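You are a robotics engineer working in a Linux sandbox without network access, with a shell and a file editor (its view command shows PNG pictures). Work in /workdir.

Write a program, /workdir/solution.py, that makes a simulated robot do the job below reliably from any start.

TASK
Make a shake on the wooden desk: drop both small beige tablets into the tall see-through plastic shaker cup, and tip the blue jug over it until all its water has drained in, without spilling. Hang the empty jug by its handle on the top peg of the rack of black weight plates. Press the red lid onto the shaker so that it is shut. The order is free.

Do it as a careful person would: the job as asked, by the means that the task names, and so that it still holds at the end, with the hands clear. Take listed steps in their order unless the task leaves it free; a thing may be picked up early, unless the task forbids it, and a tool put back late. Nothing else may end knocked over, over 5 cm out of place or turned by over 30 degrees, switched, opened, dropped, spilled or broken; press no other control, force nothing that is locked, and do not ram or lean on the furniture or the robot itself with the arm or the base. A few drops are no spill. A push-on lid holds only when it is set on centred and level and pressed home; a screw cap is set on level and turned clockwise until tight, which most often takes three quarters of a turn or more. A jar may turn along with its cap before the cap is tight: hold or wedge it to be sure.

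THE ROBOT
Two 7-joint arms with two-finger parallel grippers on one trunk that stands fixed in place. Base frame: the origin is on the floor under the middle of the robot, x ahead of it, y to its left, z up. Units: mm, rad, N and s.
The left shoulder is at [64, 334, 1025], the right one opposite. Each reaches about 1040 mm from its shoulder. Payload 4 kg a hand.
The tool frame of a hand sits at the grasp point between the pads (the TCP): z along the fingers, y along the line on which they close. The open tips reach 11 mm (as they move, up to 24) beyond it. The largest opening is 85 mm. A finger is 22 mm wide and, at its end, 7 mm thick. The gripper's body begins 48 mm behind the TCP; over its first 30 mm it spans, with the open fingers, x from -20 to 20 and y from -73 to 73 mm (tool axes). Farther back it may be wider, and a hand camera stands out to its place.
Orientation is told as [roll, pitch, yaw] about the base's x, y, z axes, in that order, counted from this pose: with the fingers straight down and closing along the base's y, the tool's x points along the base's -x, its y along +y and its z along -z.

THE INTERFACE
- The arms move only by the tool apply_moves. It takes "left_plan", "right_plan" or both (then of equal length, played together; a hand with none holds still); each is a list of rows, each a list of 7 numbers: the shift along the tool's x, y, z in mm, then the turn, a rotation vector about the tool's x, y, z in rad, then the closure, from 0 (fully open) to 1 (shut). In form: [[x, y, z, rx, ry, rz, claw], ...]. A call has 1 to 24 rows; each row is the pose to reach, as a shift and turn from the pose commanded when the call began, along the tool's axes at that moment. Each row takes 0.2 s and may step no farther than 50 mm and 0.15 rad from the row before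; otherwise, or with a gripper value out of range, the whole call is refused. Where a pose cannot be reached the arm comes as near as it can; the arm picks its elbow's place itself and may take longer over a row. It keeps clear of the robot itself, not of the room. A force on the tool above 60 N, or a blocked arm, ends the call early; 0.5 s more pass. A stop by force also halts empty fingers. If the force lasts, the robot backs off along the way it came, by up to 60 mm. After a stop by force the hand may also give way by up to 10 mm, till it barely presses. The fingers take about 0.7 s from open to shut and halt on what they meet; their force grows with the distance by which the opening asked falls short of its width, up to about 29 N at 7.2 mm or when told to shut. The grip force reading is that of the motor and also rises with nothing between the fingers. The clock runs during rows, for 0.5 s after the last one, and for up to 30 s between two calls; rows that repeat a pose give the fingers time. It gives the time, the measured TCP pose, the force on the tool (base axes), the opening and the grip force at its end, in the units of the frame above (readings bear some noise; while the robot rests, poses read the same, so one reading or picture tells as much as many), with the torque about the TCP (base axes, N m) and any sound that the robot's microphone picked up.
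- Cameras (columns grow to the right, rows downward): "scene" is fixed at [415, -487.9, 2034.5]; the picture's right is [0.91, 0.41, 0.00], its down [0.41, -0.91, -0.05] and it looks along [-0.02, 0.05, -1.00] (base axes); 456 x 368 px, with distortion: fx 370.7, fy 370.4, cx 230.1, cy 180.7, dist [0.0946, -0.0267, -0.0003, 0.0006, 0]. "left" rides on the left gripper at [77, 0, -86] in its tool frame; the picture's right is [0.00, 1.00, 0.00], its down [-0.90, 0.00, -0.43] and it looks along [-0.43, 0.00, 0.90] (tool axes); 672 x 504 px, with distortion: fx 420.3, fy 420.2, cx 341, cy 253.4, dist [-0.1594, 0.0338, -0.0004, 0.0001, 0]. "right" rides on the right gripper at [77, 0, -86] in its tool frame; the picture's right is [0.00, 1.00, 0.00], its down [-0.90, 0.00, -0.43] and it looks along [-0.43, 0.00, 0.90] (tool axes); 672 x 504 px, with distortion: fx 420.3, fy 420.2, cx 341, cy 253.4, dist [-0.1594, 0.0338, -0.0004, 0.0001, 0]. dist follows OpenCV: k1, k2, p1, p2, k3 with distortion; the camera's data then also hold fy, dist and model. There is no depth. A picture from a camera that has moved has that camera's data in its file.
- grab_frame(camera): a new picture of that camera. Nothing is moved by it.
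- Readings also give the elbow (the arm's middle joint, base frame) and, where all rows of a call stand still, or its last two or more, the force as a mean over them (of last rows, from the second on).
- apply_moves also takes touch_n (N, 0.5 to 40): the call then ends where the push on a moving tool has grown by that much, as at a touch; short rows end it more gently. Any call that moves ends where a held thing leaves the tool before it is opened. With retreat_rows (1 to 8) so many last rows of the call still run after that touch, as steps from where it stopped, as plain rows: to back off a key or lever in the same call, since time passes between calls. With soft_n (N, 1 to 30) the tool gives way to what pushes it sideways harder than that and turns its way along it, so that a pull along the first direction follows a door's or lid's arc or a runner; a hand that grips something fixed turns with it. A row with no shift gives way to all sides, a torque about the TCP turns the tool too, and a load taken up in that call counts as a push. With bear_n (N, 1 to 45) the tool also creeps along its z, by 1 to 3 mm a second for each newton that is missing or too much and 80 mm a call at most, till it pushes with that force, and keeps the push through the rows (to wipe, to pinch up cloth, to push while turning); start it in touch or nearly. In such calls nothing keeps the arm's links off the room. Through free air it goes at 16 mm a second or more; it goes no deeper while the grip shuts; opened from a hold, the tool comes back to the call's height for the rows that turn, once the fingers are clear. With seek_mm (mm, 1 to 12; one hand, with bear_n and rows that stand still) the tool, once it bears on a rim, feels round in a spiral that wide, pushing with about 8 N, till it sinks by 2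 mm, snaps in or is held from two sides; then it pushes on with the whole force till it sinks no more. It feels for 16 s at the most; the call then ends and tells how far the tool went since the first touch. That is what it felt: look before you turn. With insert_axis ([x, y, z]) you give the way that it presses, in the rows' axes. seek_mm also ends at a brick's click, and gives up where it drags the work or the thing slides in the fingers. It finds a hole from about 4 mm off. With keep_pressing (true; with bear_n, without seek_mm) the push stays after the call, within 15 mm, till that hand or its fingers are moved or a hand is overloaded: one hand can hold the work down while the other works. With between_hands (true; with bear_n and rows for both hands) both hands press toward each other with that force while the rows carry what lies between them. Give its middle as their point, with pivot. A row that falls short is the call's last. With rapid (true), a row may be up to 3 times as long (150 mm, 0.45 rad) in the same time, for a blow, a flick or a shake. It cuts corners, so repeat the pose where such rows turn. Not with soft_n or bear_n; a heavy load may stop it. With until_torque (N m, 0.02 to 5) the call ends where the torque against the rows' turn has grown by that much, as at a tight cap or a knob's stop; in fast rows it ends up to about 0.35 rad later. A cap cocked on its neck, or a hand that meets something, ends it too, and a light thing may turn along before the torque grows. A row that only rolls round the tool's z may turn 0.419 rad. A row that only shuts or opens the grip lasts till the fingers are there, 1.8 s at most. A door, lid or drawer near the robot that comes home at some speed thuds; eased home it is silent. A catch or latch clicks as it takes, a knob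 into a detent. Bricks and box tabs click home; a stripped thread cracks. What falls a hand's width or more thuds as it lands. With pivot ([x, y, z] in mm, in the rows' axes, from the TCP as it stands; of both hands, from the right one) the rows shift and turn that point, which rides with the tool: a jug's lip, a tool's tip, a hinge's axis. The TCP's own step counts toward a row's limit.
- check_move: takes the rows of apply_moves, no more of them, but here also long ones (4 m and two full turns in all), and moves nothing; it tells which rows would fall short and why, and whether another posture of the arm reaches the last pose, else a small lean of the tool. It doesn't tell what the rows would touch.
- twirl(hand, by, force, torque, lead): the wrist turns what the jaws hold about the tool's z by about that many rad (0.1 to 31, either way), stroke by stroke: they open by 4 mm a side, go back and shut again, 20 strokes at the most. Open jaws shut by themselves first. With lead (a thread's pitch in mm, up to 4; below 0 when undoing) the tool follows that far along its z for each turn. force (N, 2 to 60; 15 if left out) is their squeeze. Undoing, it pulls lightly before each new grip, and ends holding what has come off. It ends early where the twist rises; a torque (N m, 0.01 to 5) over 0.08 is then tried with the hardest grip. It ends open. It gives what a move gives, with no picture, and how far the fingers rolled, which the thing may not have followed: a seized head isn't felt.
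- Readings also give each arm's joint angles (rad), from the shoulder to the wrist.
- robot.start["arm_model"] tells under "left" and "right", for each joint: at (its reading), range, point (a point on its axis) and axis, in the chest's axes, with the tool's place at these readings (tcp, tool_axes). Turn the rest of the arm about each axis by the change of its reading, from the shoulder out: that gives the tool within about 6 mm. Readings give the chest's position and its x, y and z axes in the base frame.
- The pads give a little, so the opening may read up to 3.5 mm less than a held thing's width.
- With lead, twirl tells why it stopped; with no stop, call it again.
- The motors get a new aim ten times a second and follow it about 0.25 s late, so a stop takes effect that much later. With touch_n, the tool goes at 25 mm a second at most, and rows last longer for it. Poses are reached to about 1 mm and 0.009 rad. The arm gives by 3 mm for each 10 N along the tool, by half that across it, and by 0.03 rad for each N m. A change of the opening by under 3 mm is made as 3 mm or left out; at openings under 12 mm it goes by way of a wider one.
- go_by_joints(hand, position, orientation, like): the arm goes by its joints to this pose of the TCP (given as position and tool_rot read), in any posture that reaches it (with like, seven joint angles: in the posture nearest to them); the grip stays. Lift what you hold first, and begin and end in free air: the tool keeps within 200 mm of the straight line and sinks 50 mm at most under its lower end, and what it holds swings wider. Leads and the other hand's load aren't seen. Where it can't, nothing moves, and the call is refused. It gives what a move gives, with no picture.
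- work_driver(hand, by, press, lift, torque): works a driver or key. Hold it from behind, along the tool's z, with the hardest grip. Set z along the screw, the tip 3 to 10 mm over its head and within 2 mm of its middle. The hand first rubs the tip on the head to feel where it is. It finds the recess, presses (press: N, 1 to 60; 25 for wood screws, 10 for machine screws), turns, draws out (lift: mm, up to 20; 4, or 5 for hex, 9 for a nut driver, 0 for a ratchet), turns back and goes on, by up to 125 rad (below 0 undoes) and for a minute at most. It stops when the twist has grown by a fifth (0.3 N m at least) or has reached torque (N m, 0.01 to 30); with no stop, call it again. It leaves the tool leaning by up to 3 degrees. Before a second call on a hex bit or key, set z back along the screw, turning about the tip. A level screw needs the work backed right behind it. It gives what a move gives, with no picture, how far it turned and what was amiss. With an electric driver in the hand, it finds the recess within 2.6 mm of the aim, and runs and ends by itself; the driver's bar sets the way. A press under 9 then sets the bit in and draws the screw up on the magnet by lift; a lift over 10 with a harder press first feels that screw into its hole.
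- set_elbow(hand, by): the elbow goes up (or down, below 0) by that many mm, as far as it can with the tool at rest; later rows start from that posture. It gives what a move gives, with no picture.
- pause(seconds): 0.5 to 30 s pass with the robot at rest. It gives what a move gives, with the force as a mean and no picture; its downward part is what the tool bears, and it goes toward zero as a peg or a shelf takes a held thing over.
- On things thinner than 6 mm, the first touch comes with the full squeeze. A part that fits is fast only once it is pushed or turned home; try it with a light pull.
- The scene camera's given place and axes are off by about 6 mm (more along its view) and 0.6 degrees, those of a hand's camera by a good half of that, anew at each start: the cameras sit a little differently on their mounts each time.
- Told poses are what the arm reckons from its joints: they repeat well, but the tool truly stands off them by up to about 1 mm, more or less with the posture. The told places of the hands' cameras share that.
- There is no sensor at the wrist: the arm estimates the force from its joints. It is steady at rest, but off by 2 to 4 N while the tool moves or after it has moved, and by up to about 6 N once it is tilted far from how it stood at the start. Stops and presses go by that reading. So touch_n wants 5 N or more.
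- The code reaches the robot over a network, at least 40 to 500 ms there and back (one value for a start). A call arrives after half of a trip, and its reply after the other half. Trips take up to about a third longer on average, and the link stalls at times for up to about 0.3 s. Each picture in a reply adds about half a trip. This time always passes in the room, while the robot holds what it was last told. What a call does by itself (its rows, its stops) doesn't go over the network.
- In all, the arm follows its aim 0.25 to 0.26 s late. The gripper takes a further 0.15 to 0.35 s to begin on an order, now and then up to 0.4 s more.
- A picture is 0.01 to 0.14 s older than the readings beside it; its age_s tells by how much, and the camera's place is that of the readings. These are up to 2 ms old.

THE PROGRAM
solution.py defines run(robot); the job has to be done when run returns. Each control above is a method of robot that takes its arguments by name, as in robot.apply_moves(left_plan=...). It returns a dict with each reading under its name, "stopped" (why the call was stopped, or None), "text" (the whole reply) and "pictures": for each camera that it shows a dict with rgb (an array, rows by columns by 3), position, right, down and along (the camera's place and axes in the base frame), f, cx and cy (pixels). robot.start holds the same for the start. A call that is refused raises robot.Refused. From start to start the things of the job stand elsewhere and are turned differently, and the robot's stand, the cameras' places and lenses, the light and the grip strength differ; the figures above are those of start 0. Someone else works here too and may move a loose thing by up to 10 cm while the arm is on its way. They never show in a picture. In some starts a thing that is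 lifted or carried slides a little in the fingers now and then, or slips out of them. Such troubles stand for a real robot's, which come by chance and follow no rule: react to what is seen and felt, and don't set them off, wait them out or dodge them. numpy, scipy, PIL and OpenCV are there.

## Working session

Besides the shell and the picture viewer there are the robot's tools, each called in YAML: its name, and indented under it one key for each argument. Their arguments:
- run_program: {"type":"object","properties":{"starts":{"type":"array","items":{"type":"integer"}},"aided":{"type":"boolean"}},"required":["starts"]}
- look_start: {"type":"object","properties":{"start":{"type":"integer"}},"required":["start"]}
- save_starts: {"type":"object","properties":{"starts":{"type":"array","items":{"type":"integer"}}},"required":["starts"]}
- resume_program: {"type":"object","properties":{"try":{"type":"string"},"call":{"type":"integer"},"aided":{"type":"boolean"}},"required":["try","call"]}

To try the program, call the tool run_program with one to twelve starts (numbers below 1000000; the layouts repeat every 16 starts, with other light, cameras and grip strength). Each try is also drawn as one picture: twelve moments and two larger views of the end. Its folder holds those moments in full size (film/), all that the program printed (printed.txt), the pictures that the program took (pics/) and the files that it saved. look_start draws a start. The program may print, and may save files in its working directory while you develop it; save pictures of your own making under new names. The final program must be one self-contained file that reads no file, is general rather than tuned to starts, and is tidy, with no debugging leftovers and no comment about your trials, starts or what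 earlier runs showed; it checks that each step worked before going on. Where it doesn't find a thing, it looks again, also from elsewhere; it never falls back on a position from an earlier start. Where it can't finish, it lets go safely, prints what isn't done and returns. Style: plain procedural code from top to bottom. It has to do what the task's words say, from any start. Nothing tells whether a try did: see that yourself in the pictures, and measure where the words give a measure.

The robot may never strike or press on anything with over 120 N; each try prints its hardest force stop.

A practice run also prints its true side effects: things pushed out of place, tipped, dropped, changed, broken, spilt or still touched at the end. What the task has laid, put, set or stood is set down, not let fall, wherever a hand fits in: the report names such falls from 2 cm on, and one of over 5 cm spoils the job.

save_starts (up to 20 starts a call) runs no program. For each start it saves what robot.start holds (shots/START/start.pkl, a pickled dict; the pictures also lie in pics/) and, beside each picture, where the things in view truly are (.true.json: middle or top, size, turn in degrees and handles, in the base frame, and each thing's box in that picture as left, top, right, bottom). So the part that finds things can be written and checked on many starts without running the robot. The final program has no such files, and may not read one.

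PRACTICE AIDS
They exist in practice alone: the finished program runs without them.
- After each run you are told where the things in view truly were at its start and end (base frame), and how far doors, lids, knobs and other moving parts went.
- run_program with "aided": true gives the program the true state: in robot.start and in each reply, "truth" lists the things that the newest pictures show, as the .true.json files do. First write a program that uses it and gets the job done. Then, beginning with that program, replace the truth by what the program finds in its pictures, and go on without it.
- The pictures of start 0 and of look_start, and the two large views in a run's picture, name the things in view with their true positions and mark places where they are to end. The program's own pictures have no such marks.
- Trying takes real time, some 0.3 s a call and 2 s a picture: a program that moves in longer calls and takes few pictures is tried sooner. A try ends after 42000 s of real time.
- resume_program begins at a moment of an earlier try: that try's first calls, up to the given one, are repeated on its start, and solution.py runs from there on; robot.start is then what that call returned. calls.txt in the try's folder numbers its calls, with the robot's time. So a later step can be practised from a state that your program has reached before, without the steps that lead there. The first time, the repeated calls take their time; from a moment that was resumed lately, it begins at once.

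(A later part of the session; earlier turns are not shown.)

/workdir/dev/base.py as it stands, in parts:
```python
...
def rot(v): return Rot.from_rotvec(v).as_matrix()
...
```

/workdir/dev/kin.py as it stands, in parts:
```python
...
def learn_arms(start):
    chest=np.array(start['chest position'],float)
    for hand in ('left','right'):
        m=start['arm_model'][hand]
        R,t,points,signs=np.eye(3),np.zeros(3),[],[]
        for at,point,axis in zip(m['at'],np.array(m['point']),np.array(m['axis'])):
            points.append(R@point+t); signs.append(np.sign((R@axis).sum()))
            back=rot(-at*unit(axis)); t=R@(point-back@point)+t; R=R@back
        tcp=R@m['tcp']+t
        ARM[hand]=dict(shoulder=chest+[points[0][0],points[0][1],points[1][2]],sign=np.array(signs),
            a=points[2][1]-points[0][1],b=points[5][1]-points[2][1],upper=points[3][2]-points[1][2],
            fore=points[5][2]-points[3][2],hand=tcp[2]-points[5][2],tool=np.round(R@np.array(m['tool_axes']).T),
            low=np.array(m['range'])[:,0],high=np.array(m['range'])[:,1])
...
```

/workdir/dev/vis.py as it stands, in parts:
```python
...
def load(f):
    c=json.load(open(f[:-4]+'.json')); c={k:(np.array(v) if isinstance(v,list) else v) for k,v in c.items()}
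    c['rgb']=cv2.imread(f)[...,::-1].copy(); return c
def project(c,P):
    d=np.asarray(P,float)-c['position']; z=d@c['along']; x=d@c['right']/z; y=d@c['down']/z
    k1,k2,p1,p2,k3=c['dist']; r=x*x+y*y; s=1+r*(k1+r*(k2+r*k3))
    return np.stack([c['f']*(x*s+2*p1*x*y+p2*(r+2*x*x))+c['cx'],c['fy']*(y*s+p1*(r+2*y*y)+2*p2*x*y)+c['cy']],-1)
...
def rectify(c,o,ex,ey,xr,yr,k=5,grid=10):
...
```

View /tmp/a.png

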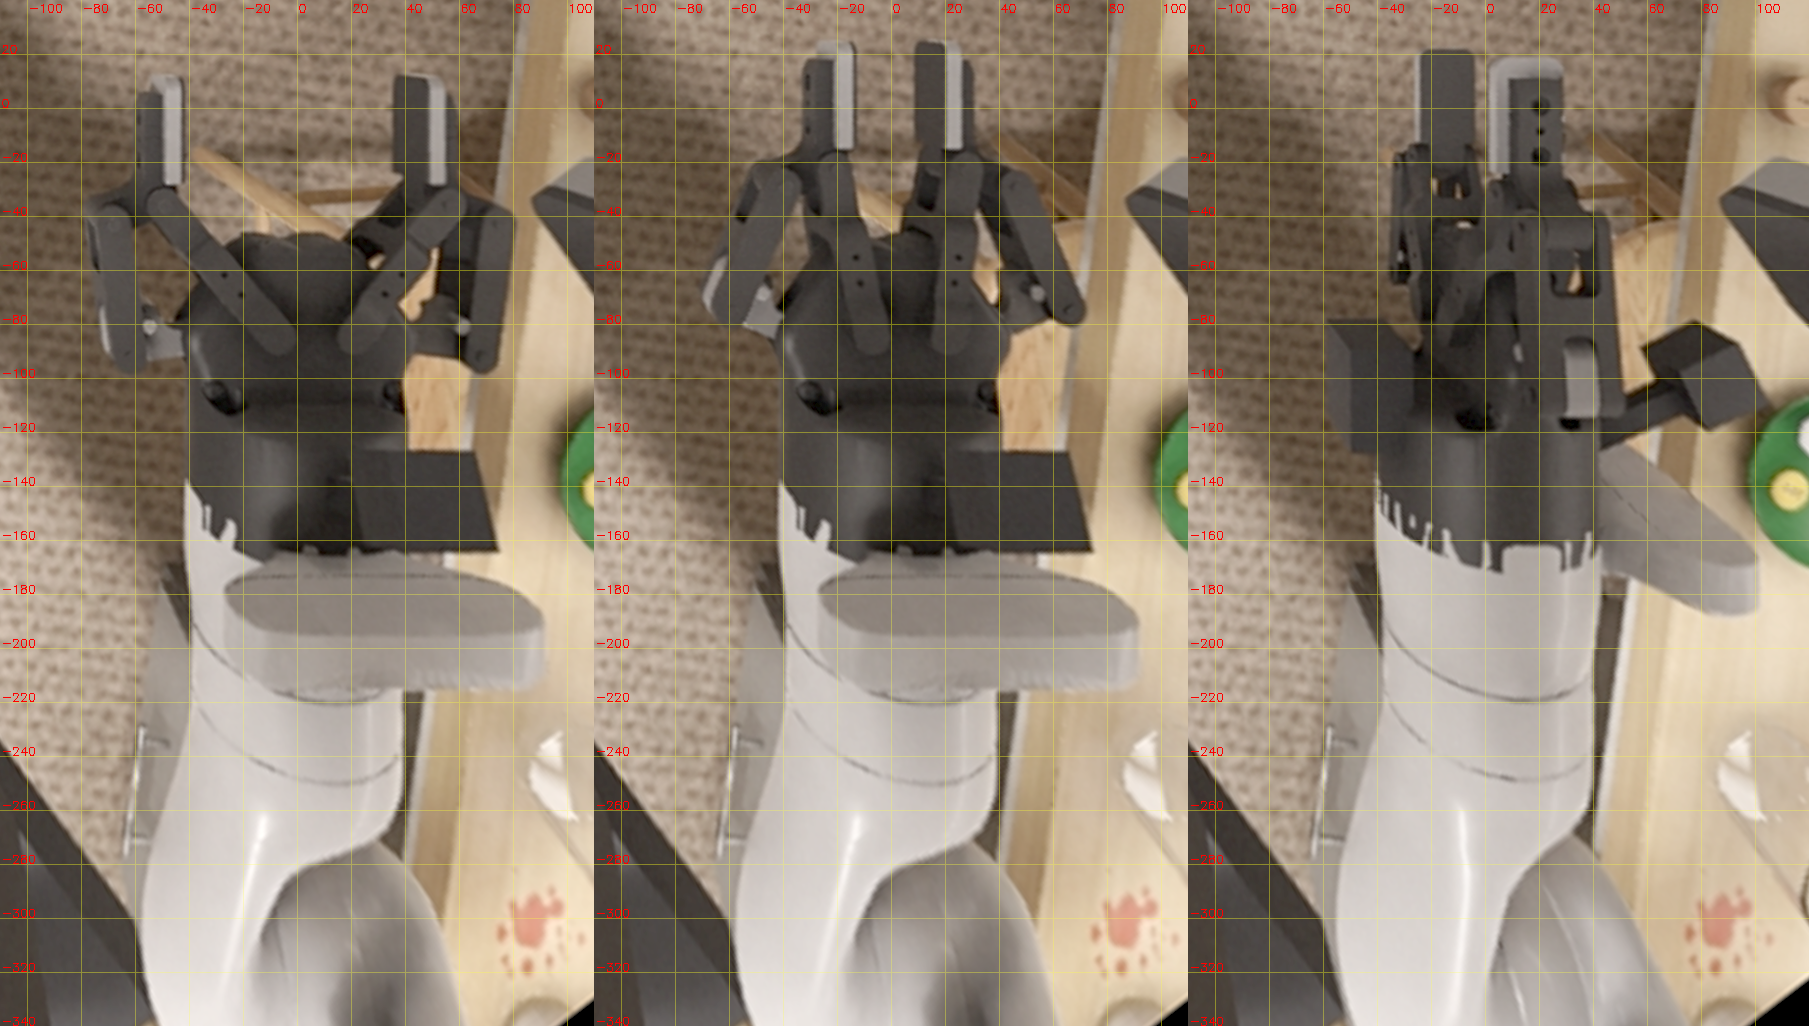

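```bash
cd /workdir/dev; cat > m3.py <<'E'
from vis import *
from base import *
def room(s):
    t=json.load(open(f'../shots/{s}/pics/000_scene.true.json'))['things']
    peg=[x for x in t if 'peg' in x['name']][0]; R=rot([0,0,np.radians(peg['yaw']+90)])
    return R,np.array(peg['top'][:2]+[0])+R@[190,-518,0]
def draw(im,c,R,o,lo,hi,col,k):
    for ax in range(3):
        for a in (0,1):
            for b in (0,1):
                P=np.zeros((30,3));P[:,ax]=np.linspace(lo[ax],hi[ax],30)
                i,j=(ax+1)%3,(ax+2)%3;P[:,i]=(lo,hi)[a][i];P[:,j]=(lo,hi)[b][j]
                uv=(project(c,P@R.T+o)+.5)*k
                cv2.polylines(im,[uv.astype(np.int32)],False,col,1)
out=[]
for s in (1,11,12,10):
    c=load(f'../shots/{s}/pics/000_scene.png');k=2.2
    im=cv2.resize(c['rgb'][...,::-1],None,fx=k,fy=k,interpolation=cv2.INTER_CUBIC);R,o=room(s)
    for lo,hi in [((-1200,-600,750),(0,0,780)),((-465,-600,780),(-55,-194,810)),((-465,-600,810),(-55,-255,1110)),((-115,493,0),(-65,543,1250)),((20,-300,0),(21,560,1300)),((-265,505,1107),(-115,531,1132))]:
        draw(im,c,R,o,lo,hi,(0,255,0),k)
    for lo,hi in [((-100,-410,857),(120,410,897)),((-50,-20,897),(-10,20,1500))]:
        draw(im,c,np.eye(3),0,lo,hi,(255,0,0),k)
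    out.append(im)
cv2.imwrite('/tmp/a.png',np.vstack([np.hstack(out[:2]),np.hstack(out[2:])]))
D='../runs/003_start8/pics/'
A=rectify(load(D+'020_right.png'),[218,-809,780],[0.96,-0.27,0],[0,0,1],(-60,60),(-20,50),k=7)
B=rectify(load(D+'022_right.png'),[218,-809,780],[0.96,-0.27,0],[0,0,1],(-60,60),(-20,50),k=7)
cv2.imwrite('/tmp/b.png',np.hstack([A,B]))
E
python3 m3.py
```

```text
(no output)
```

View /tmp/a.png

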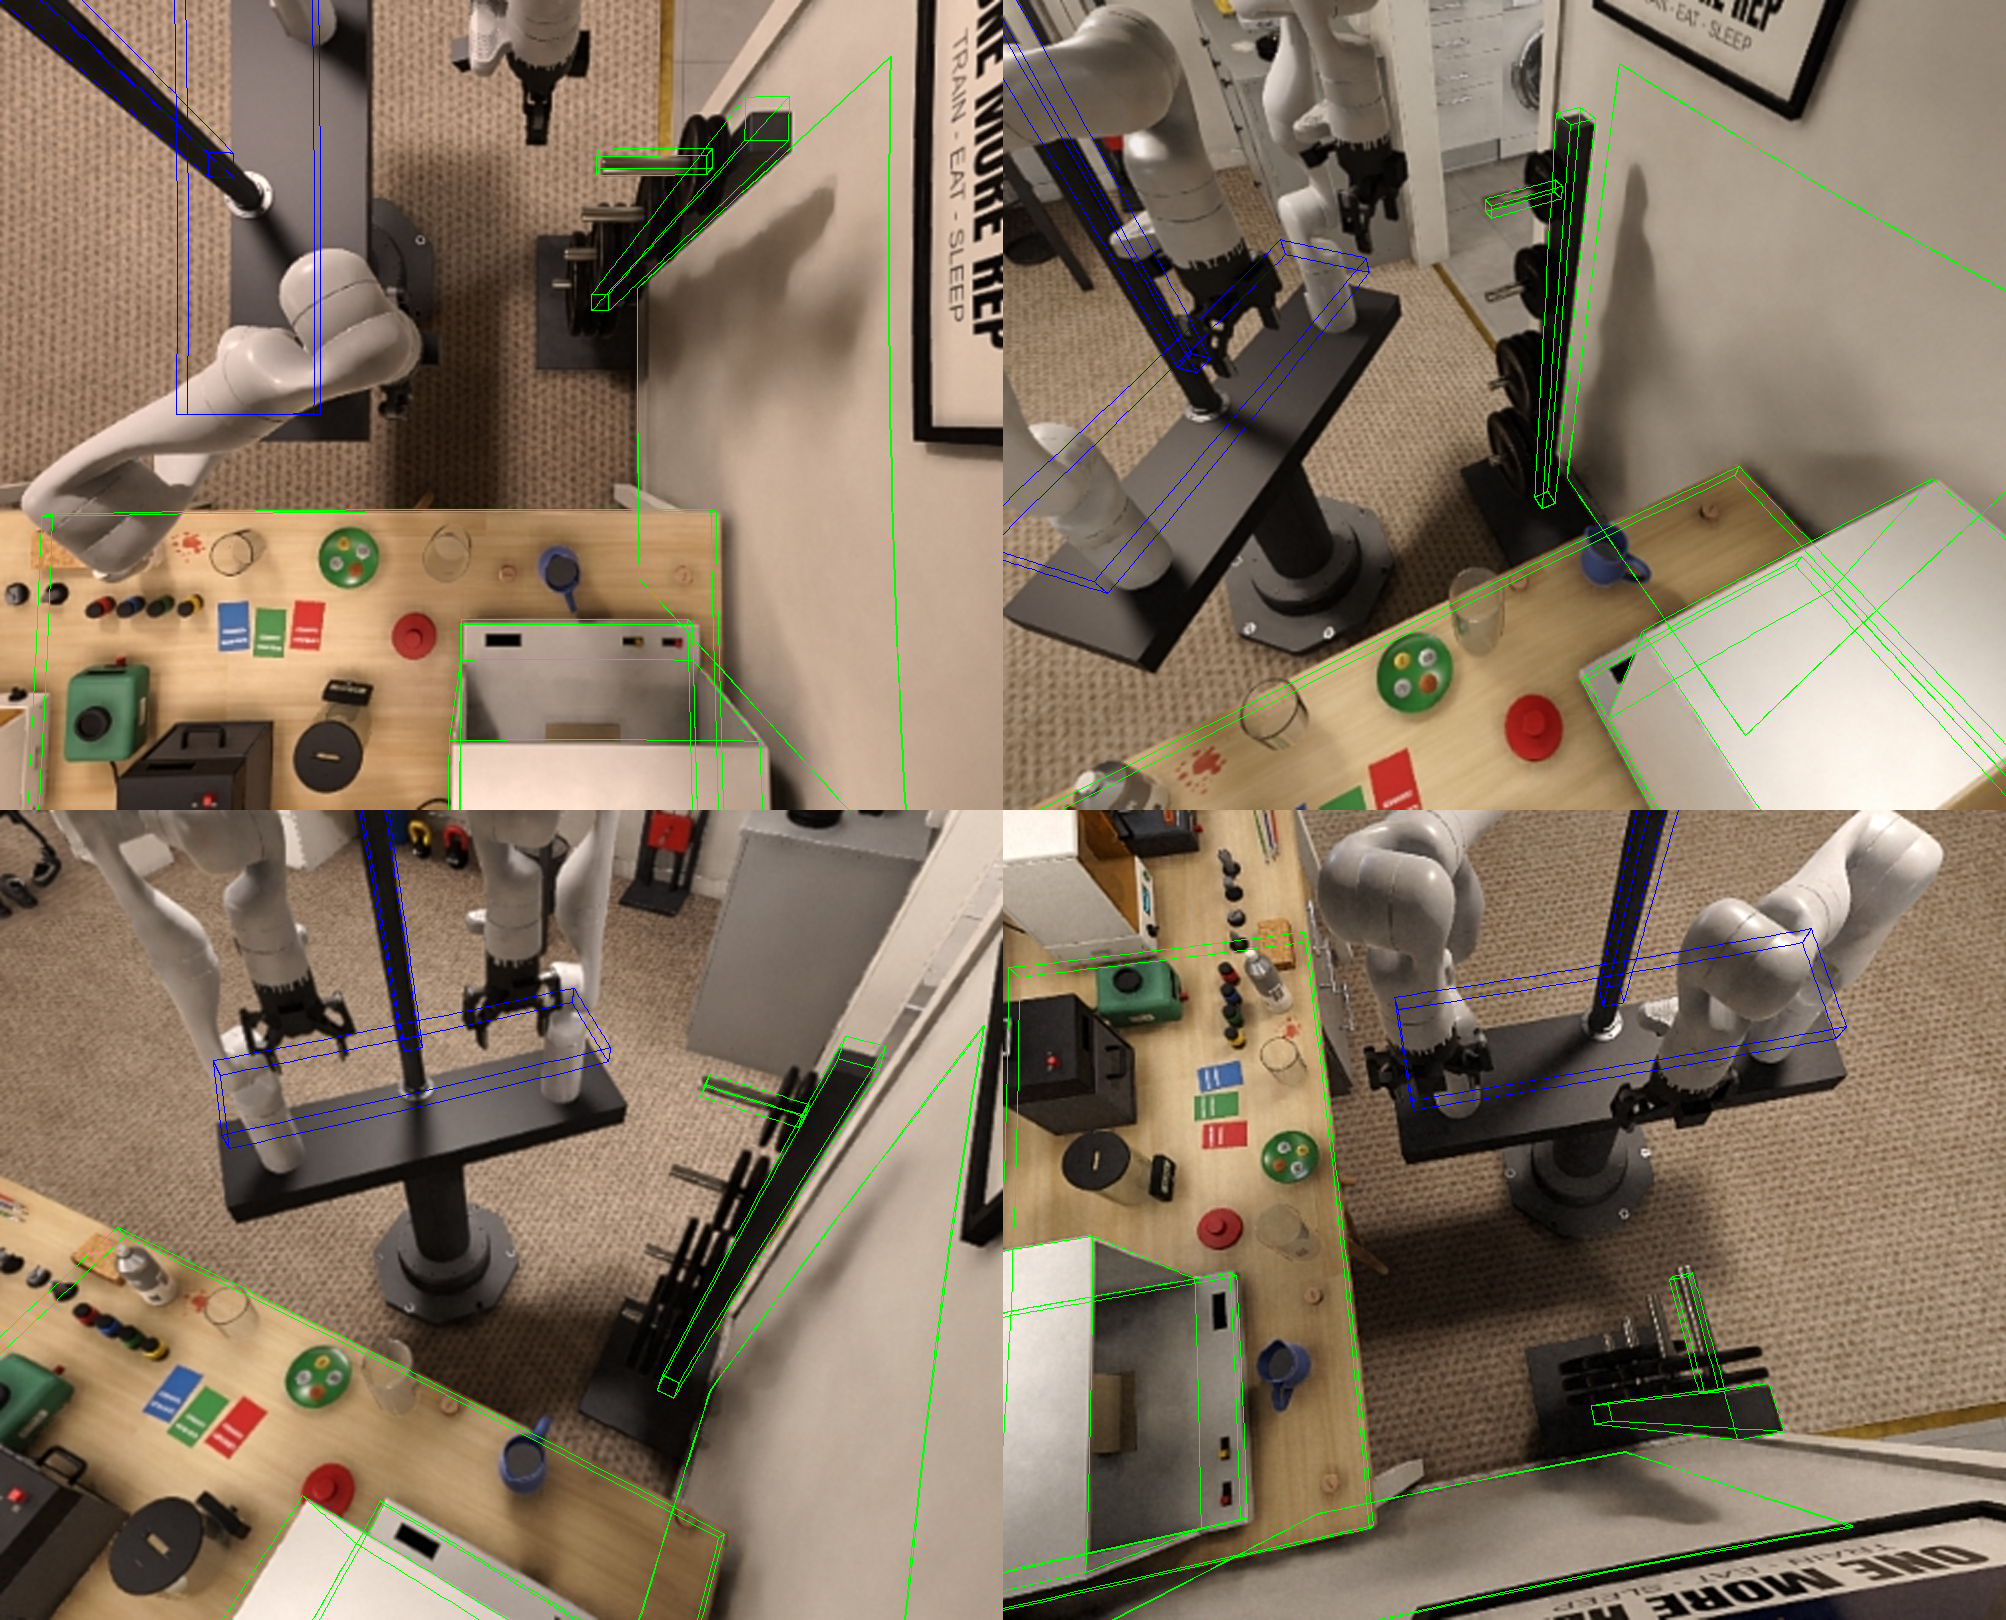

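View /tmp/b.png

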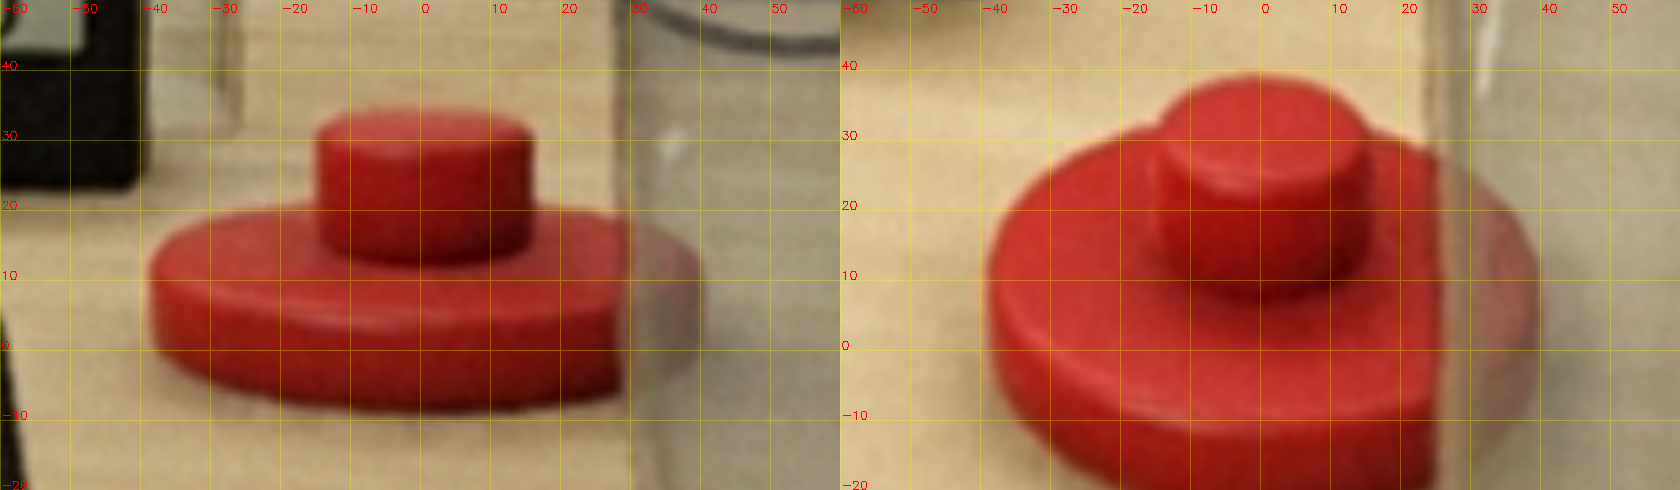

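```bash
cd /workdir/dev; mkdir -p src; cat > src/a_head.py <<'E'
"""Make a shake: pour the jug into the shaker, hang the jug up, drop both tablets in, press the lid on.

Lengths are in mm and poses are 4 x 4 matrices in the base frame. The program finds the desk, the rack
and the loose things in its pictures, and chooses hand, grip and posture for each step by testing many
candidates against the arms' reach and a model of the furniture.
"""
import itertools

import cv2
import numpy as np
from scipy.optimize import least_squares
from scipy.spatial.transform import Rotation

HANDS = ("right", "left")
DEG = np.pi / 180

# Shapes. Each thing's frame stands in the middle of its foot; the jug's x points to its handle.
CUP_RADIUS, CUP_HEIGHT = 37.0, 150.0
TABLET_RADIUS, TABLET_HEIGHT = 15.0, 16.0
LID_RADIUS, LID_HEIGHT, KNOB_RADIUS, KNOB_TOP = 39.0, 14.0, 15.5, 32.0
JUG_LIP = np.array([-38.0, 0.0, 100.0])
JUG_NECK = 82.0
JUG_HOLE = np.array([49.5, 0.0, 65.0])
PEG_RADIUS, PEG_FREE, PLATE_RADIUS = 12.5, 110.0, 65.0

ARM = {}      # each arm's dimensions and joint ranges
STATE = {}    # the newest readings, the commanded poses and what the hands hold
WORLD = {}    # the poses of the things found so far


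class Trouble(Exception):
    """A step did not work."""


# ---------------------------------------------------------------- geometry

def unit(v):
    v = np.asarray(v, float)
    return v / np.linalg.norm(v, axis=-1, keepdims=True)


def wrap(angle):
    return (angle + np.pi) % (2 * np.pi) - np.pi


def grid(*axes):
    """All combinations of the given values, as one flat array for each."""
    return [g.ravel() for g in np.meshgrid(*axes, indexing="ij")]


def turn(axis, angle):
    """Poses turned about x, y or z."""
    k = "xyz".index(axis)
    i, j = (k + 1) % 3, (k + 2) % 3
    pose = np.zeros(np.shape(angle) + (4, 4))
    pose[..., k, k] = pose[..., 3, 3] = 1
    pose[..., i, i] = pose[..., j, j] = np.cos(angle)
    pose[..., j, i] = np.sin(angle)
    pose[..., i, j] = -pose[..., j, i]
    return pose


def shift(x, y, z):
    """Poses shifted along the axes."""
    place = np.stack(np.broadcast_arrays(x, y, z), -1)
    pose = np.zeros(place.shape[:-1] + (4, 4)) + np.eye(4)
    pose[..., :3, 3] = place
    return pose


def pose_of(place, rotvec=(0, 0, 0)):
    pose = shift(*place)
    pose[:3, :3] = Rotation.from_rotvec(rotvec).as_matrix()
    return pose


def rotvec_of(pose):
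    flat = Rotation.from_matrix(pose[..., :3, :3].reshape(-1, 3, 3)).as_rotvec()
    return flat.reshape(pose.shape[:-2] + (3,))


def inverse(pose):
    return np.linalg.inv(pose)


def carried(pose, points):
    """Points of a pose's own frame, in the outer frame."""
    return np.asarray(points, float) @ np.swapaxes(pose[..., :3, :3], -1, -2) + pose[..., None, :3, 3]


def spot(pose):
    return pose[..., :3, 3]


def heading(pose):
    return np.arctan2(pose[..., 1, 0], pose[..., 0, 0])


def raised(pose, height):
    return shift(0, 0, height) @ pose


def between(first, last, step, swing):
    """Evenly spaced poses after the first up to the last, along a new leading axis."""
    change = inverse(first) @ last
    move, twist = spot(change), rotvec_of(change)
    count = max(1, int(np.ceil(max(np.linalg.norm(move, axis=-1).max() / step,
                                   np.linalg.norm(twist, axis=-1).max() / swing))))
    share = (np.arange(1, count + 1) / count).reshape((-1,) + (1,) * move.ndim)
    parts = shift(*np.moveaxis(share * move, -1, 0))
    parts[..., :3, :3] = Rotation.from_rotvec((share * twist).reshape(-1, 3)).as_matrix().reshape(
        parts.shape[:-2] + (3, 3))
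    return first @ parts


DOWN = np.diag([-1.0, 1.0, -1.0, 1.0])


def leaning(side, lean, flipped=0):
    """Tool poses whose wrist leans toward a side; the camera is on top unless flipped."""
    return turn("z", side) @ turn("y", lean) @ DOWN @ turn("z", np.pi * np.asarray(flipped))


E
cat > src/b_kin.py <<'E'
# ---------------------------------------------------------------- the arms' kinematics

def learn_arms(start):
    """Unbend each arm's model to read off its link lengths."""
    for hand in HANDS:
        model = start["arm_model"][hand]
        pose, points, signs = np.eye(4), [], []
        for angle, point, axis in zip(model["at"], np.array(model["point"]), unit(model["axis"])):
            points.append(carried(pose, [point])[0])
            signs.append(np.sign((pose[:3, :3] @ axis).sum()))
            pose = pose @ pose_of(point, -angle * axis) @ shift(*-point)
        tool = np.eye(4)
        tool[:3, :3] = np.round(pose[:3, :3] @ np.transpose(model["tool_axes"]))
        ARM[hand] = {
            "shoulder": np.add(start["chest position"], [points[0][0], points[0][1], points[1][2]]),
            "upper": np.array([0, points[2][1] - points[0][1], points[3][2] - points[1][2]]),
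            "fore": np.array([0, points[5][1] - points[2][1], points[5][2] - points[3][2]]),
            "hand": carried(pose, [model["tcp"]])[0, 2] - points[5][2],
            "tool": tool, "signs": np.array(signs), "range": np.transpose(model["range"])}


def forward(hand, joints):
    """The tool's pose, a point on each joint's axis and each axis."""
    arm = ARM[hand]
    angles = np.moveaxis(joints * arm["signs"], -1, 0)
    links = list(itertools.accumulate((turn(a, angle)[..., :3, :3] for a, angle in zip("zyzyzyz", angles)),
                                      np.matmul))
    elbow = arm["shoulder"] + links[1] @ arm["upper"]
    wrist = elbow + links[3] @ arm["fore"]
    tool = shift(*np.moveaxis(wrist + links[6][..., 2] * arm["hand"], -1, 0))
    tool[..., :3, :3] = links[6] @ arm["tool"][:3, :3]
    points = np.stack([arm["shoulder"] + 0 * elbow] * 2 + [elbow] * 2 + [wrist] * 3, -2)
    axes = np.stack([link[..., 2 - j % 2] * arm["signs"][j] for j, link in enumerate(links)], -2)
    return tool, points, axes


def wrist_of(hand, tool):
    """The wrist's place, counted from the shoulder."""
    return spot(tool) - tool[..., :3, 2] * ARM[hand]["hand"] - ARM[hand]["shoulder"]


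def joint_slack(hand, joints):
    """How far a posture is from its nearest joint limit."""
    low, high = ARM[hand]["range"]
    return np.minimum(joints - low, high - joints).min(-1)


def postures(hand, tool):
    """Many postures for each tool pose; those out of reach hold NaN."""
    arm = ARM[hand]
    (_, a, upper), (_, b, fore) = arm["upper"], arm["fore"]
    t3, bend = grid(np.linspace(-2.4, 2.4, 17), [1, -1])
    wrist = wrist_of(hand, tool)[..., None, :]
    along, across = 2 * upper * fore, 2 * a * fore * np.sin(t3)
    rest = (wrist ** 2).sum(-1) - a * a - b * b - upper ** 2 - fore ** 2 - 2 * a * b * np.cos(t3)
    with np.errstate(invalid="ignore"):
        t4 = np.arctan2(across, along) + np.arccos(rest / np.hypot(along, across))
        vx = fore * np.sin(t4) * np.cos(t3) - b * np.sin(t3)
        vy = fore * np.sin(t4) * np.sin(t3) + b * np.cos(t3) + a
        out = np.sqrt(wrist[..., 0] ** 2 + wrist[..., 1] ** 2 - vy ** 2)
    t1 = np.arctan2(wrist[..., 1], wrist[..., 0]) - np.arctan2(vy, out)
    t2 = np.arctan2(out, wrist[..., 2]) - np.arctan2(vx, upper + fore * np.cos(t4))
    t3 = t3 + 0 * t1
    forearm = turn("z", t1) @ turn("y", t2) @ turn("z", t3) @ turn("y", t4)
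    m = np.swapaxes(forearm, -1, -2)[..., :3, :3] @ (tool @ arm["tool"].T)[..., None, :3, :3]
    t5 = np.arctan2(bend * m[..., 1, 2], bend * m[..., 0, 2])
    t6 = bend * np.arccos(np.clip(m[..., 2, 2], -1, 1))
    t7 = np.arctan2(bend * m[..., 2, 1], -bend * m[..., 2, 0])
    return wrap(np.stack([t1, t2, t3, t4, t5, t6, t7], -1) * arm["signs"])


def track(hand, joints, tool):
    """The posture at a nearby pose, reached with the least motion, and how far it falls short."""
    for _ in range(3):
        now, points, axes = forward(hand, joints)
        slope = np.concatenate([np.cross(axes, spot(now)[..., None, :] - points) / 300, axes], -1)
        error = np.concatenate([(spot(tool) - spot(now)) / 300,
                                np.cross(now[..., :3, :3], tool[..., :3, :3], axis=-2).sum(-1) / 2], -1)
        normal = np.swapaxes(slope, -1, -2) @ slope + 1e-4 * np.eye(6)
        joints = joints + (slope @ np.linalg.solve(normal, error[..., None]))[..., 0]
    return joints, 300 * np.linalg.norm(error, axis=-1)


E
cat > src/c_space.py <<'E'
# ---------------------------------------------------------------- free space

def block(name, frame, xs, ys, zs):
    sizes = np.array([xs, ys, zs], float)
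    return name, frame @ shift(*sizes.mean(1)), (sizes[:, 1] - sizes[:, 0]) / 2, 0.0


def drum(name, frame, radius, low, high):
    return name, frame @ shift(0, 0, (low + high) / 2), np.array([0, 0, (high - low) / 2]), radius


def solids(without=()):
    """Everything that stands in the arms' way. The desk's frame lies on its front corner by the wall,
    with x toward the wall and y off the desk; the rack's lies at the top peg's tip, with x along it."""
    base = np.eye(4)
    found = [block("robot", base, (-100, 160), (-430, 430), (0, 745)),
             drum("robot", shift(-30, 0, 0), 35, 700, 2000)]
    if "desk" in WORLD:
        desk = WORLD["desk"]
        found += [block("desk", desk, (-2000, 0), (-800, 0), (-800, 0)),
                  block("wall", desk, (15, 400), (-800, 1500), (-800, 1500)),
                  block("wall", desk, (-15, 400), (50, 700), (550, 1500)),
                  block("booth", desk, (-468, -50), (-800, -192), (0, 32)),
                  block("booth", desk, (-180, -70), (-240, -205), (0, 48)),
                  block("booth", desk, (-468, -50), (-800, -243), (0, 333)),
                  block("clutter", desk, (-2000, -468), (-800, -300), (0, 200)),
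                  block("clutter", desk, (-2000, -800), (-800, -15), (0, 100)),
                  block("clutter", desk, (-2000, -960), (-800, 0), (0, 230)),
                  drum("clutter", desk @ shift(-667, -82, 0), 58, 0, 18),
                  block("shelf", desk, (-2000, 0), (-800, -450), (560, 900))]
        if "rack" not in WORLD:
            found.append(block("rack", desk, (-290, 0), (380, 660), (-800, 490)))
    if "rack" in WORLD:
        rack = WORLD["rack"]
        along = rack @ turn("y", np.pi / 2)
        found += [drum("peg", along, PEG_RADIUS, 0, PEG_FREE),
                  drum("rack", along, PLATE_RADIUS + 3, PEG_FREE, 150),
                  block("rack", rack, (148, 202), (-27, 27), (-1200, 135)),
                  block("rack", rack, (-2, 150), (-15, 15), (-1200, -205)),
                  block("rack", rack, (95, 150), (-85, 85), (-1200, -138)),
                  block("rack", rack, (50, 150), (-120, 120), (-1200, -340))]
    if "cup" in WORLD:
        found.append(drum("cup", WORLD["cup"], CUP_RADIUS + 1, 0, CUP_HEIGHT))
    if "lid" in WORLD:
        found += [drum("lid", WORLD["lid"], LID_RADIUS, 0, LID_HEIGHT),
                  drum("lid", WORLD["lid"], KNOB_RADIUS, 0, KNOB_TOP)]
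    if "jug" in WORLD:
        found += [drum("jug", WORLD["jug"], 38, 0, 100), block("jug", WORLD["jug"], (0, 76), (-6, 6), (24, 92))]
    found += [drum("tablet", tablet, TABLET_RADIUS, 0, TABLET_HEIGHT) for tablet in WORLD.get("tablets", [])]
    return [solid for solid in found if solid[0] not in without]


def gap(points, radii, bodies, far=80.0):
    """The least distance from each set of balls to the solids."""
    least = np.full(points.shape[:-2], far)
    if least.size == 0:
        return least
    cloud = points.reshape(-1, 3).T.astype(np.float32)
    middle = (cloud.max(1) + cloud.min(1)) / 2
    spread = cloud.max(1) - middle
    for _, frame, half, radius in bodies:
        back = inverse(frame).astype(np.float32)
        apart = np.abs(carried(back, [middle])[0]) - np.abs(back[:3, :3]) @ spread - half - [radius, radius, 0]
        if apart.max() > far + radii.max():
            continue
        local = np.abs(back[:3, :3] @ cloud + back[:3, 3:]) - half.astype(np.float32)[:, None]
        local = np.maximum(local, 0)
        side = np.maximum(np.sqrt(local[0] ** 2 + local[1] ** 2) - np.float32(radius), 0)
        distance = np.sqrt(side ** 2 + local[2] ** 2).reshape(points.shape[:-1])
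        least = np.minimum(least, (distance - radii).min(-1))
    return least


def fingertip(opening):
    """How far the fingers' ends reach beyond the TCP."""
    return np.sqrt(57.0 ** 2 - (opening / 2 - 5.5) ** 2) - 33


def hand_balls(opening):
    """Balls (x, y, z, radius) in the tool's frame that cover the pads, and the rest of the hand."""
    y, tip = opening / 2, fingertip(opening)
    corners = list(itertools.product((-1, 1), (-1, 1)))
    pads = [(4 * i, (y + 6) * j, tip - back, 8) for i, j in corners for back in (7, 20, 33)]
    rest = [(7 * i, out * j, z, 13) for i, j in corners
            for out, z in ((y + 18, tip - 52), (y / 2 + 39, tip - 72), (60, tip - 96))]
    rest += [(0, 18 * j, -70, 22) for j in (-1, 1)] + [(82, 7 * j, -97, 19) for j in (-1, 1)]
    rest += [(-32, 0, -100, 25)] + [(58, 30 * j, -156, 20) for j in (-1, 0, 1)]
    rest += [(0, 0, z, 44) for z in (-105, -145, -190, -235)] + [(0, 0, -275, 52), (0, 0, -310, 62)]
    return np.array(pads, float), np.array(rest, float)


def ring(radius, z, size, count=6):
    return [(radius * np.cos(a), radius * np.sin(a), z, size) for a in np.arange(count) * 2 * np.pi / count]


LOAD_BALLS = {
    "jug": np.array([(0, 0, 39, 39), (0, 0, 70, 32), (50, 0, 82, 11), (65, 0, 67, 11), (57, 0, 45, 11),
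                     (-30, 0, 92, 9)] + ring(19, 10, 11) + ring(24, 92, 9)),
    "lid": np.array(ring(31, 7, 9, 12) + [(0, 0, 17, 17)]),
    "tablet": np.array(ring(8, 8, 9)),
}


def arm_balls(hand, joints):
    """Balls that cover the upper arm and the forearm."""
    points = forward(hand, joints)[1]
    share = np.linspace(0.2, 1, 5)[:, None]
    shoulder, elbow, wrist = points[..., :1, :], points[..., 2:3, :], points[..., 4:5, :]
    balls = np.concatenate([shoulder + share * (elbow - shoulder), elbow + share * (wrist - elbow)], -2)
    return balls, np.array([58, 52, 52, 58, 70, 58, 50, 46, 50, 62], float)


def other_of(hand):
    return HANDS[1 - HANDS.index(hand)]


def robot_gap(hand, points, radii, other_joints):
    """The least distance from each set of balls to the other arm."""
    other = other_of(hand)
    balls, sizes = arm_balls(other, other_joints)
    tool = forward(other, other_joints)[0]
    balls = np.vstack([balls, carried(tool, [(0, 0, -30), (25, 0, -110), (15, 0, -190)]),
                       ARM[other]["shoulder"] - [(0, 0, 0), (0, 0, 100), (0, 0, 200)]])
    sizes = np.concatenate([sizes, [80, 85, 70, 70, 60, 60]])
    square = (points ** 2).sum(-1)[..., None] - 2 * points @ balls.T + (balls ** 2).sum(-1)
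    return (np.sqrt(np.maximum(square, 0)) - sizes - radii[:, None]).min((-1, -2))


def leg(opening=85.0, load=None, without=(), touching=()):
    """What holds on a stretch of a way: the opening, the thing held, the solids that do not count
    at all, and those that the pads and the thing held may touch."""
    return {"opening": opening, "load": load, "without": without, "touching": touching}


def hand_gap(hand, tool, grip, stretch):
    """How clear the hand and its load are. The grip is the tool's pose in the load's frame."""
    pads, rest = hand_balls(stretch["opening"])
    column = drum("robot", shift(*ARM[hand]["shoulder"]), 85, -300, 70)
    bodies = solids(stretch["without"]) + [column]
    untouched = [solid for solid in bodies if solid[0] not in stretch["touching"]]
    least = np.minimum(gap(carried(tool, rest[:, :3]), rest[:, 3], bodies),
                       gap(carried(tool, pads[:, :3]), pads[:, 3], untouched))
    if stretch["load"]:
        balls = LOAD_BALLS[stretch["load"]]
        least = np.minimum(least, gap(carried(tool @ inverse(grip), balls[:, :3]), balls[:, 3], untouched))
    return least


def arm_gap(hand, joints, stretch, other_joints):
    """How clear the arm is of the room, and arm and hand of the other arm."""
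    balls, sizes = arm_balls(hand, joints)
    room = gap(balls, sizes, solids(stretch["without"]))
    reach = 90 if stretch["load"] == "jug" else 0
    fist = carried(forward(hand, joints)[0], [(0, 0, reach / 2), (0, 0, -30), (25, 0, -110), (15, 0, -190)])
    sizes = np.concatenate([sizes, [reach, 80, 85, 70]])
    return np.minimum(room, robot_gap(hand, np.concatenate([balls, fist], -2), sizes, other_joints) - 10)


E
cat > src/d_plan.py <<'E'
# ---------------------------------------------------------------- choosing among ways

def joints_now(hand):
    return np.array(STATE["reading"][hand + "_joint angles"], float)


def rest_posture(hand):
    """Folded above its own shoulder, turned a little outward."""
    outward = np.sign(ARM[hand]["shoulder"][1])
    return np.array([0.5 * outward, -0.45, 0, 1.9, 0, 1.55, 0]) * ARM[hand]["signs"]


def penalty(value, least, plenty):
    """Nothing from plenty on, growing toward the least that will do, endless below it."""
    with np.errstate(invalid="ignore"):
        return np.where(value >= least, 3 * (np.maximum(plenty - value, 0) / (plenty - least)) ** 2, np.inf)


def rate_ways(hand, way, legs, grips=None, costs=0.0, from_here=False, keep=60):
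    """Costs of candidate ways, and the posture to begin each in.

    A way is a list of key poses of the tool, each an array over the candidates; legs[k] holds on the
    stretch that ends at key k. The other arm is taken to be at rest."""
    way = np.stack(np.broadcast_arrays(*way)).reshape(len(way), -1, 4, 4)
    count = way.shape[1]
    grips = np.broadcast_to(np.eye(4) if grips is None else grips, (count, 4, 4))
    costs = np.zeros(count) + costs
    span = np.linalg.norm(wrist_of(hand, way), axis=-1)
    costs += penalty(735 - span.max(0), 6, 30) + penalty(span.min(0), 260, 300)

    tightest = np.full(count, 80.0)
    for k, stretch in enumerate(legs):
        live = np.flatnonzero(np.isfinite(costs))
        if len(live):
            poses = between(way[max(k - 1, 0), live], way[k, live], 30, 0.2)
            tightest[live] = np.minimum(tightest[live], hand_gap(hand, poses, grips[live], stretch).min(0))
            costs[tightest < 2] = np.inf
    costs += penalty(tightest, 2, 25)

    rated, starts = np.full(count, np.inf), np.zeros((count, 7))
    order = [i for i in np.argsort(costs) if np.isfinite(costs[i])]
    for begin in range(0, len(order), keep):
        some = np.array(order[begin:begin + keep])
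        if costs[some[0]] > rated.min():
            break
        first = np.tile(joints_now(hand), (len(some), 1, 1)) if from_here else postures(hand, way[0, some])
        with np.errstate(invalid="ignore"):
            which, variant = np.nonzero(joint_slack(hand, first) > (-1 if from_here else 0.1))
        which, first = some[which], first[which, variant]
        strain = rate_postures(hand, first, way[:, which], legs) + 0.15 * np.linalg.norm(
            first - joints_now(hand), axis=-1)
        for i in np.argsort(-strain):
            rated[which[i]], starts[which[i]] = costs[which[i]] + strain[i], first[i]
    return rated, starts


def rate_postures(hand, joints, way, legs):
    """The strain of following ways from given postures: nearness to limits and solids, and motion."""
    resting = rest_posture(other_of(hand))
    joints = joints.copy()
    worst, motion = np.zeros(len(joints)), np.zeros(len(joints))
    for k, stretch in enumerate(legs):
        live = np.flatnonzero(np.isfinite(worst))
        if not len(live):
            break
        for tool in between(way[max(k - 1, 0), live], way[k, live], 35, 0.17):
            moved, short = track(hand, joints[live], tool)
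            step = np.abs(moved - joints[live]).max(-1)
            strain = (penalty(joint_slack(hand, moved), 0.08, 0.45) + penalty(-step, -0.6, -0.3)
                      + penalty(arm_gap(hand, moved, stretch, resting), 12, 70) + penalty(-short, -3, -2))
            worst[live] = np.maximum(worst[live], strain)
            motion[live] += step
            joints[live] = moved
    return worst + 0.1 * motion


def best_way(way, legs, grips=None, costs=0.0, hands=HANDS, from_here=False):
    """The best candidate of either hand, or None."""
    best = None
    for hand in hands:
        rated, starts = rate_ways(hand, way, legs, grips, costs[hand] if isinstance(costs, dict) else costs,
                                  from_here)
        i = int(np.argmin(rated))
        if np.isfinite(rated[i]) and (best is None or rated[i] < best["cost"]):
            keys = np.stack(np.broadcast_arrays(*way)).reshape(len(way), -1, 4, 4)[:, i]
            best = {"hand": hand, "index": i, "cost": rated[i], "posture": starts[i], "way": keys}
    return best


E
cat > src/g_ways.py <<'E'
# ---------------------------------------------------------------- ways for the jug

BACK_OFF = shift(0, 0, -85)
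POUR_TILTS = np.array([15, 30, 45, 60, 80, 100, 122]) * DEG
POUR_HEIGHTS = np.array([62, 46, 28, 17, 14, 14, 14])
HANG_TILT = 64 * DEG


def jug_grips():
    """Grips round the jug's neck that keep clear of handle and spout, and which of them can pour."""
    side, lean, flipped = grid(np.arange(-40, 320, 20), [0, 15, 30, 45, 60], [0, 1])
    over_handle = (np.abs(side) <= 40) & (lean <= 45)
    over_spout = (np.abs(side - 180) <= 40) & (lean > 0)
    usable = over_handle | over_spout
    grips = shift(0, 0, JUG_NECK) @ leaning(side * DEG, lean * DEG, flipped) @ shift(0, 0, -2)
    costs = 0.6 * (np.sin(side * DEG) / np.sin(40 * DEG)) ** 2 + 1.0 * (lean / 60) ** 2
    return grips[usable], costs[usable], over_handle[usable]


def pouring(bearing, tilt, height):
    """The jug's pose with its lip over the shaker and its handle toward a bearing."""
    over_cup = shift(*spot(WORLD["cup"])) @ turn("z", bearing)
    return over_cup @ shift(10, 0, CUP_HEIGHT + height) @ turn("y", -tilt) @ shift(*-JUG_LIP)


def pour_keys(bearing):
    return [pouring(bearing, tilt, height) for tilt, height in zip(POUR_TILTS, POUR_HEIGHTS)]


def carry_keys(start, swing, goal):
    """The upright jug's poses: up from where it is, then over to a goal while it turns by a swing."""
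    high = shift(*spot(start)[:2], spot(goal)[..., 2]) @ turn("z", heading(start))
    halfway = shift(*np.moveaxis((spot(high) + spot(goal)) / 2, -1, 0)) @ turn("z", heading(start) + swing / 2)
    return [high, halfway, goal]


def pour_way(jug, grips, swing):
    """From the jug as it stands or is held to the end of pouring."""
    bearing = heading(jug) + swing
    ready = shift(*spot(WORLD["cup"])) @ turn("z", bearing) @ shift(100, 0, CUP_HEIGHT - 40)
    keys = carry_keys(jug, swing, ready) + pour_keys(bearing)
    legs = [leg(61, "jug", ["jug"], ["desk", "tablet"])] + [leg(61, "jug", ["jug"])] * 2
    legs += [leg(61, "jug", ["jug"], ["cup"])] * len(POUR_TILTS)
    return [key @ grips for key in keys], legs


def pick_way(thing, grips, opening, name):
    """From the pose where the camera has a last look to the grip."""
    return ([thing @ grips @ BACK_OFF, thing @ grips],
            [leg(opening), leg(opening, without=[name], touching=["desk"])])


def hanging(side, tilt, skew, depth):
    """The jug's pose with its handle's hole on the peg's axis and its mouth to one side."""
    return (WORLD["rack"] @ shift(depth, 0, 0) @ turn("z", side * np.pi / 2 + skew) @ turn("y", -tilt)
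            @ shift(*-JUG_HOLE))


def hang_way(grips, side, tilt, skew):
    """Onto the peg, and the open hand's way back from the hanging jug."""
    hung = hanging(side, tilt, skew, 30) @ grips
    way = [hanging(side, tilt, skew, -45) @ grips, hung, raised(hung, -5), raised(hung, -5) @ BACK_OFF]
    legs = [leg(61, "jug", ["jug"]), leg(61, "jug", ["jug"], ["peg"])] + [leg(82, without=["jug"])] * 2
    return way, legs


def hang_choices():
    side, tilt, skew = grid([-1, 1], HANG_TILT + np.array([-12, 0, 12]) * DEG, np.array([-10, 0, 10]) * DEG)
    return side, tilt, skew, np.abs(tilt - HANG_TILT) * 4 + np.abs(skew) * 8


E
cat > off.py <<'E'
import pickle,json,sys,time,glob
for f in sorted(glob.glob('/workdir/dev/src/*.py')): exec(compile(open(f).read(),f,'exec'))
np.set_printoptions(precision=2,suppress=True,linewidth=180)
def world_from(things):
    W={}
    peg=[x for x in things if 'peg' in x['name']][0]
    F=shift(*peg['top'])@turn('z',(peg['yaw']+90)*DEG)
    W['desk']=F@shift(190,-518,-352); W['rack']=F@shift(-75,0,-12.5)
    W['lid']=W['desk']@shift(-557,-221,0);W['tablets']=[]
    for t in things:
        if t['name']=='shaker cup': W['cup']=shift(*t['centre'][:2],780)
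        if t['name']=='milk jug': W['jug']=shift(*t['centre'][:2],780)@turn('z',t['yaw']*DEG)@shift(-18.5,0,0)
        if t['name']=='whey tablet': W['tablets'].append(shift(*t['centre'][:2],780))
    return W
def setup(s):
    d=pickle.load(open(f'/workdir/shots/{s}/start.pkl','rb'));learn_arms(d)
    STATE['reading']=d; WORLD.clear(); WORLD.update(world_from(json.load(open(f'/workdir/shots/{s}/pics/000_scene.true.json'))['things']))
    return d
E
cat > o1.py <<'E'
exec(open('off.py').read())
def desc(g):
    b=-g[:3,2]; return f"side{np.degrees(np.arctan2(b[1],b[0])):.0f} lean{np.degrees(np.arccos(b[2])):.0f} cam{'H' if g[0,0]>0 else 'S'}"
for s in range(16):
    setup(s); G,C,P=jug_grips()
    for h in HANDS: STATE['reading'][h+'_joint angles']=rest_posture(h)
    print('---',s,'handle',np.degrees(wrap(heading(WORLD['jug'])-heading(WORLD['desk']))).round())
    for h in HANDS:
        t0=time.time()
        way,legs=pick_way(WORLD['jug'],G,85,'jug'); pk=rate_ways(h,way,legs,keep=999)[0]
        side,tilt,skew,hc=hang_choices(); gi,ci=grid(range(len(G)),range(len(side)))
        way,legs=hang_way(G[gi],side[ci],tilt[ci],skew[ci]); hg=rate_ways(h,way,legs,G[gi],hc[ci],keep=9999)[0].reshape(len(G),-1).min(1)
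        t1=time.time()
        gi,sw=grid(np.flatnonzero(P&np.isfinite(pk)),np.arange(-240,241,30)*DEG)
        out='no pour'
        if len(gi):
            w1,l1=pick_way(WORLD['jug'],G[gi],85,'jug');w2,l2=pour_way(WORLD['jug'],G[gi],sw)
            r,q=rate_ways(h,w1+w2,l1+l2,G[gi],C[gi]+np.minimum(hg[gi],6))
            i=np.argmin(r)
            if np.isfinite(r[i]): out=f"pour {r[i]:.1f} {desc(G[gi[i]])} swing{np.degrees(sw[i]):.0f} hang {hg[gi[i]]:.1f} q{q[i]}"
        print(h,'pick',np.isfinite(pk).sum(),'hang',np.isfinite(hg).sum(),(np.isfinite(hg)&P).sum(),f'{hg.min():.1f}',desc(G[np.argmin(hg)]),'|',out,f'{t1-t0:.1f} {time.time()-t1:.1f}')
E
python3 o1.py
```

```text
--- 0 handle 141.0
right pick 38 hang 80 40 0.5 side180 lean60 camS | pour 3.0 side20 lean45 camS swing-120 hang 1.3 q[-0.77  0.48  0.3   2.06  1.45 -0.59 -0.98] 1.4 0.9
left pick 0 hang 76 37 0.5 side180 lean60 camS | no pour 1.1 0.0
--- 1 handle -71.0
right pick 57 hang 80 40 0.5 side180 lean45 camS | pour 5.8 side-0 lean15 camS swing-30 hang 1.8 q[-0.8   1.03 -0.3   0.56  0.11  1.79  2.53] 1.2 0.2
left pick 0 hang 79 39 0.5 side180 lean60 camS | no pour 1.1 0.0
--- 2 handle -95.0
right pick 60 hang 80 40 0.4 side180 lean60 camS | pour 6.5 side-20 lean30 camH swing90 hang 2.1 q[-1.07  0.78  0.    1.18 -0.42  1.52 -0.85] 1.2 0.2
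left pick 0 hang 76 37 0.5 side180 lean60 camS | no pour 1.1 0.0
--- 3 handle 121.0
right pick 49 hang 80 40 0.4 side180 lean60 camS | pour 3.8 side20 lean30 camS swing-90 hang 0.7 q[-1.4   0.45 -0.9   2.04  0.98  0.44 -0.86] 1.3 0.7
left pick 0 hang 79 39 0.5 side180 lean60 camS | no pour 1.0 0.0
--- 4 handle -157.0
right pick 14 hang 58 28 1.1 side160 lean15 camS | pour 8.2 side-0 lean30 camS swing-180 hang 3.2 q[-0.23  1.03 -0.6   0.77  0.04  1.18  1.13] 0.7 0.2
left pick 4 hang 52 40 1.2 side-20 lean45 camH | no pour 0.4 0.0
--- 5 handle 177.0
right pick 18 hang 50 24 1.1 side160 lean60 camS | no pour 0.5 0.0
left pick 2 hang 66 40 1.1 side-20 lean30 camS | no pour 0.6 0.0
--- 6 handle 3.0
right pick 13 hang 22 6 0.7 side160 lean60 camS | no pour 0.3 0.0
left pick 0 hang 70 40 0.8 side-20 lean30 camS | no pour 0.9 0.0
--- 7 handle -153.0
right pick 6 hang 26 6 3.1 side160 lean60 camS | no pour 0.3 0.0
left pick 4 hang 74 40 0.8 side-20 lean30 camS | no pour 1.1 0.0
--- 8 handle 3.0
right pick 51 hang 80 40 0.4 side180 lean60 camS | pour 3.8 side20 lean30 camS swing0 hang 0.7 q[-0.35  0.91  0.    0.92  0.35  1.71 -2.41] 1.3 0.2
left pick 0 hang 79 39 0.5 side180 lean60 camS | no pour 1.1 0.0
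--- 9 handle 110.0
right pick 31 hang 80 40 0.4 side180 lean60 camS | pour 5.2 side20 lean30 camS swing-90 hang 0.7 q[-0.74  0.45  0.    1.8   0.18  0.37 -0.29] 1.3 0.3
left pick 0 hang 76 37 0.5 side180 lean60 camS | no pour 1.1 0.0
--- 10 handle -8.0
right pick 45 hang 80 40 0.5 side180 lean60 camS | no pour 1.3 0.1
left pick 0 hang 79 39 0.5 side180 lean60 camS | no pour 1.1 0.0
--- 11 handle -60.0
right pick 29 hang 22 6 0.7 side160 lean60 camS | no pour 0.4 0.0
left pick 18 hang 70 40 0.8 side-20 lean30 camS | no pour 0.9 0.0
--- 12 handle 84.0
right pick 2 hang 14 4 2.2 side160 lean60 camS | pour 6.6 side40 lean45 camS swing-30 hang 4.2 q[ 0.8   0.99  0.6   1.07  0.06  0.57 -0.83] 0.2 0.1
left pick 6 hang 76 40 0.7 side-20 lean30 camS | no pour 1.2 0.0
--- 13 handle -51.0
right pick 35 hang 50 24 1.1 side160 lean60 camS | no pour 0.6 0.0
left pick 14 hang 66 40 1.1 side-20 lean30 camS | no pour 0.6 0.0
--- 14 handle 92.0
right pick 12 hang 47 23 0.6 side160 lean60 camS | pour 5.0 side40 lean45 camS swing-60 hang 2.7 q[ 0.4   0.73  0.3   1.54  0.09  0.13 -0.39] 0.5 0.2
left pick 0 hang 64 40 1.0 side-20 lean30 camS | no pour 0.5 0.0
--- 15 handle 73.0
right pick 51 hang 80 40 0.4 side180 lean60 camS | pour 3.5 side-0 lean45 camH swing-60 hang 2.1 q[-0.28  0.61 -0.3   1.82  0.98  1.26  0.7 ] 1.3 0.4
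left pick 0 hang 79 39 0.4 side180 lean60 camS | no pour 1.2 0.0
```

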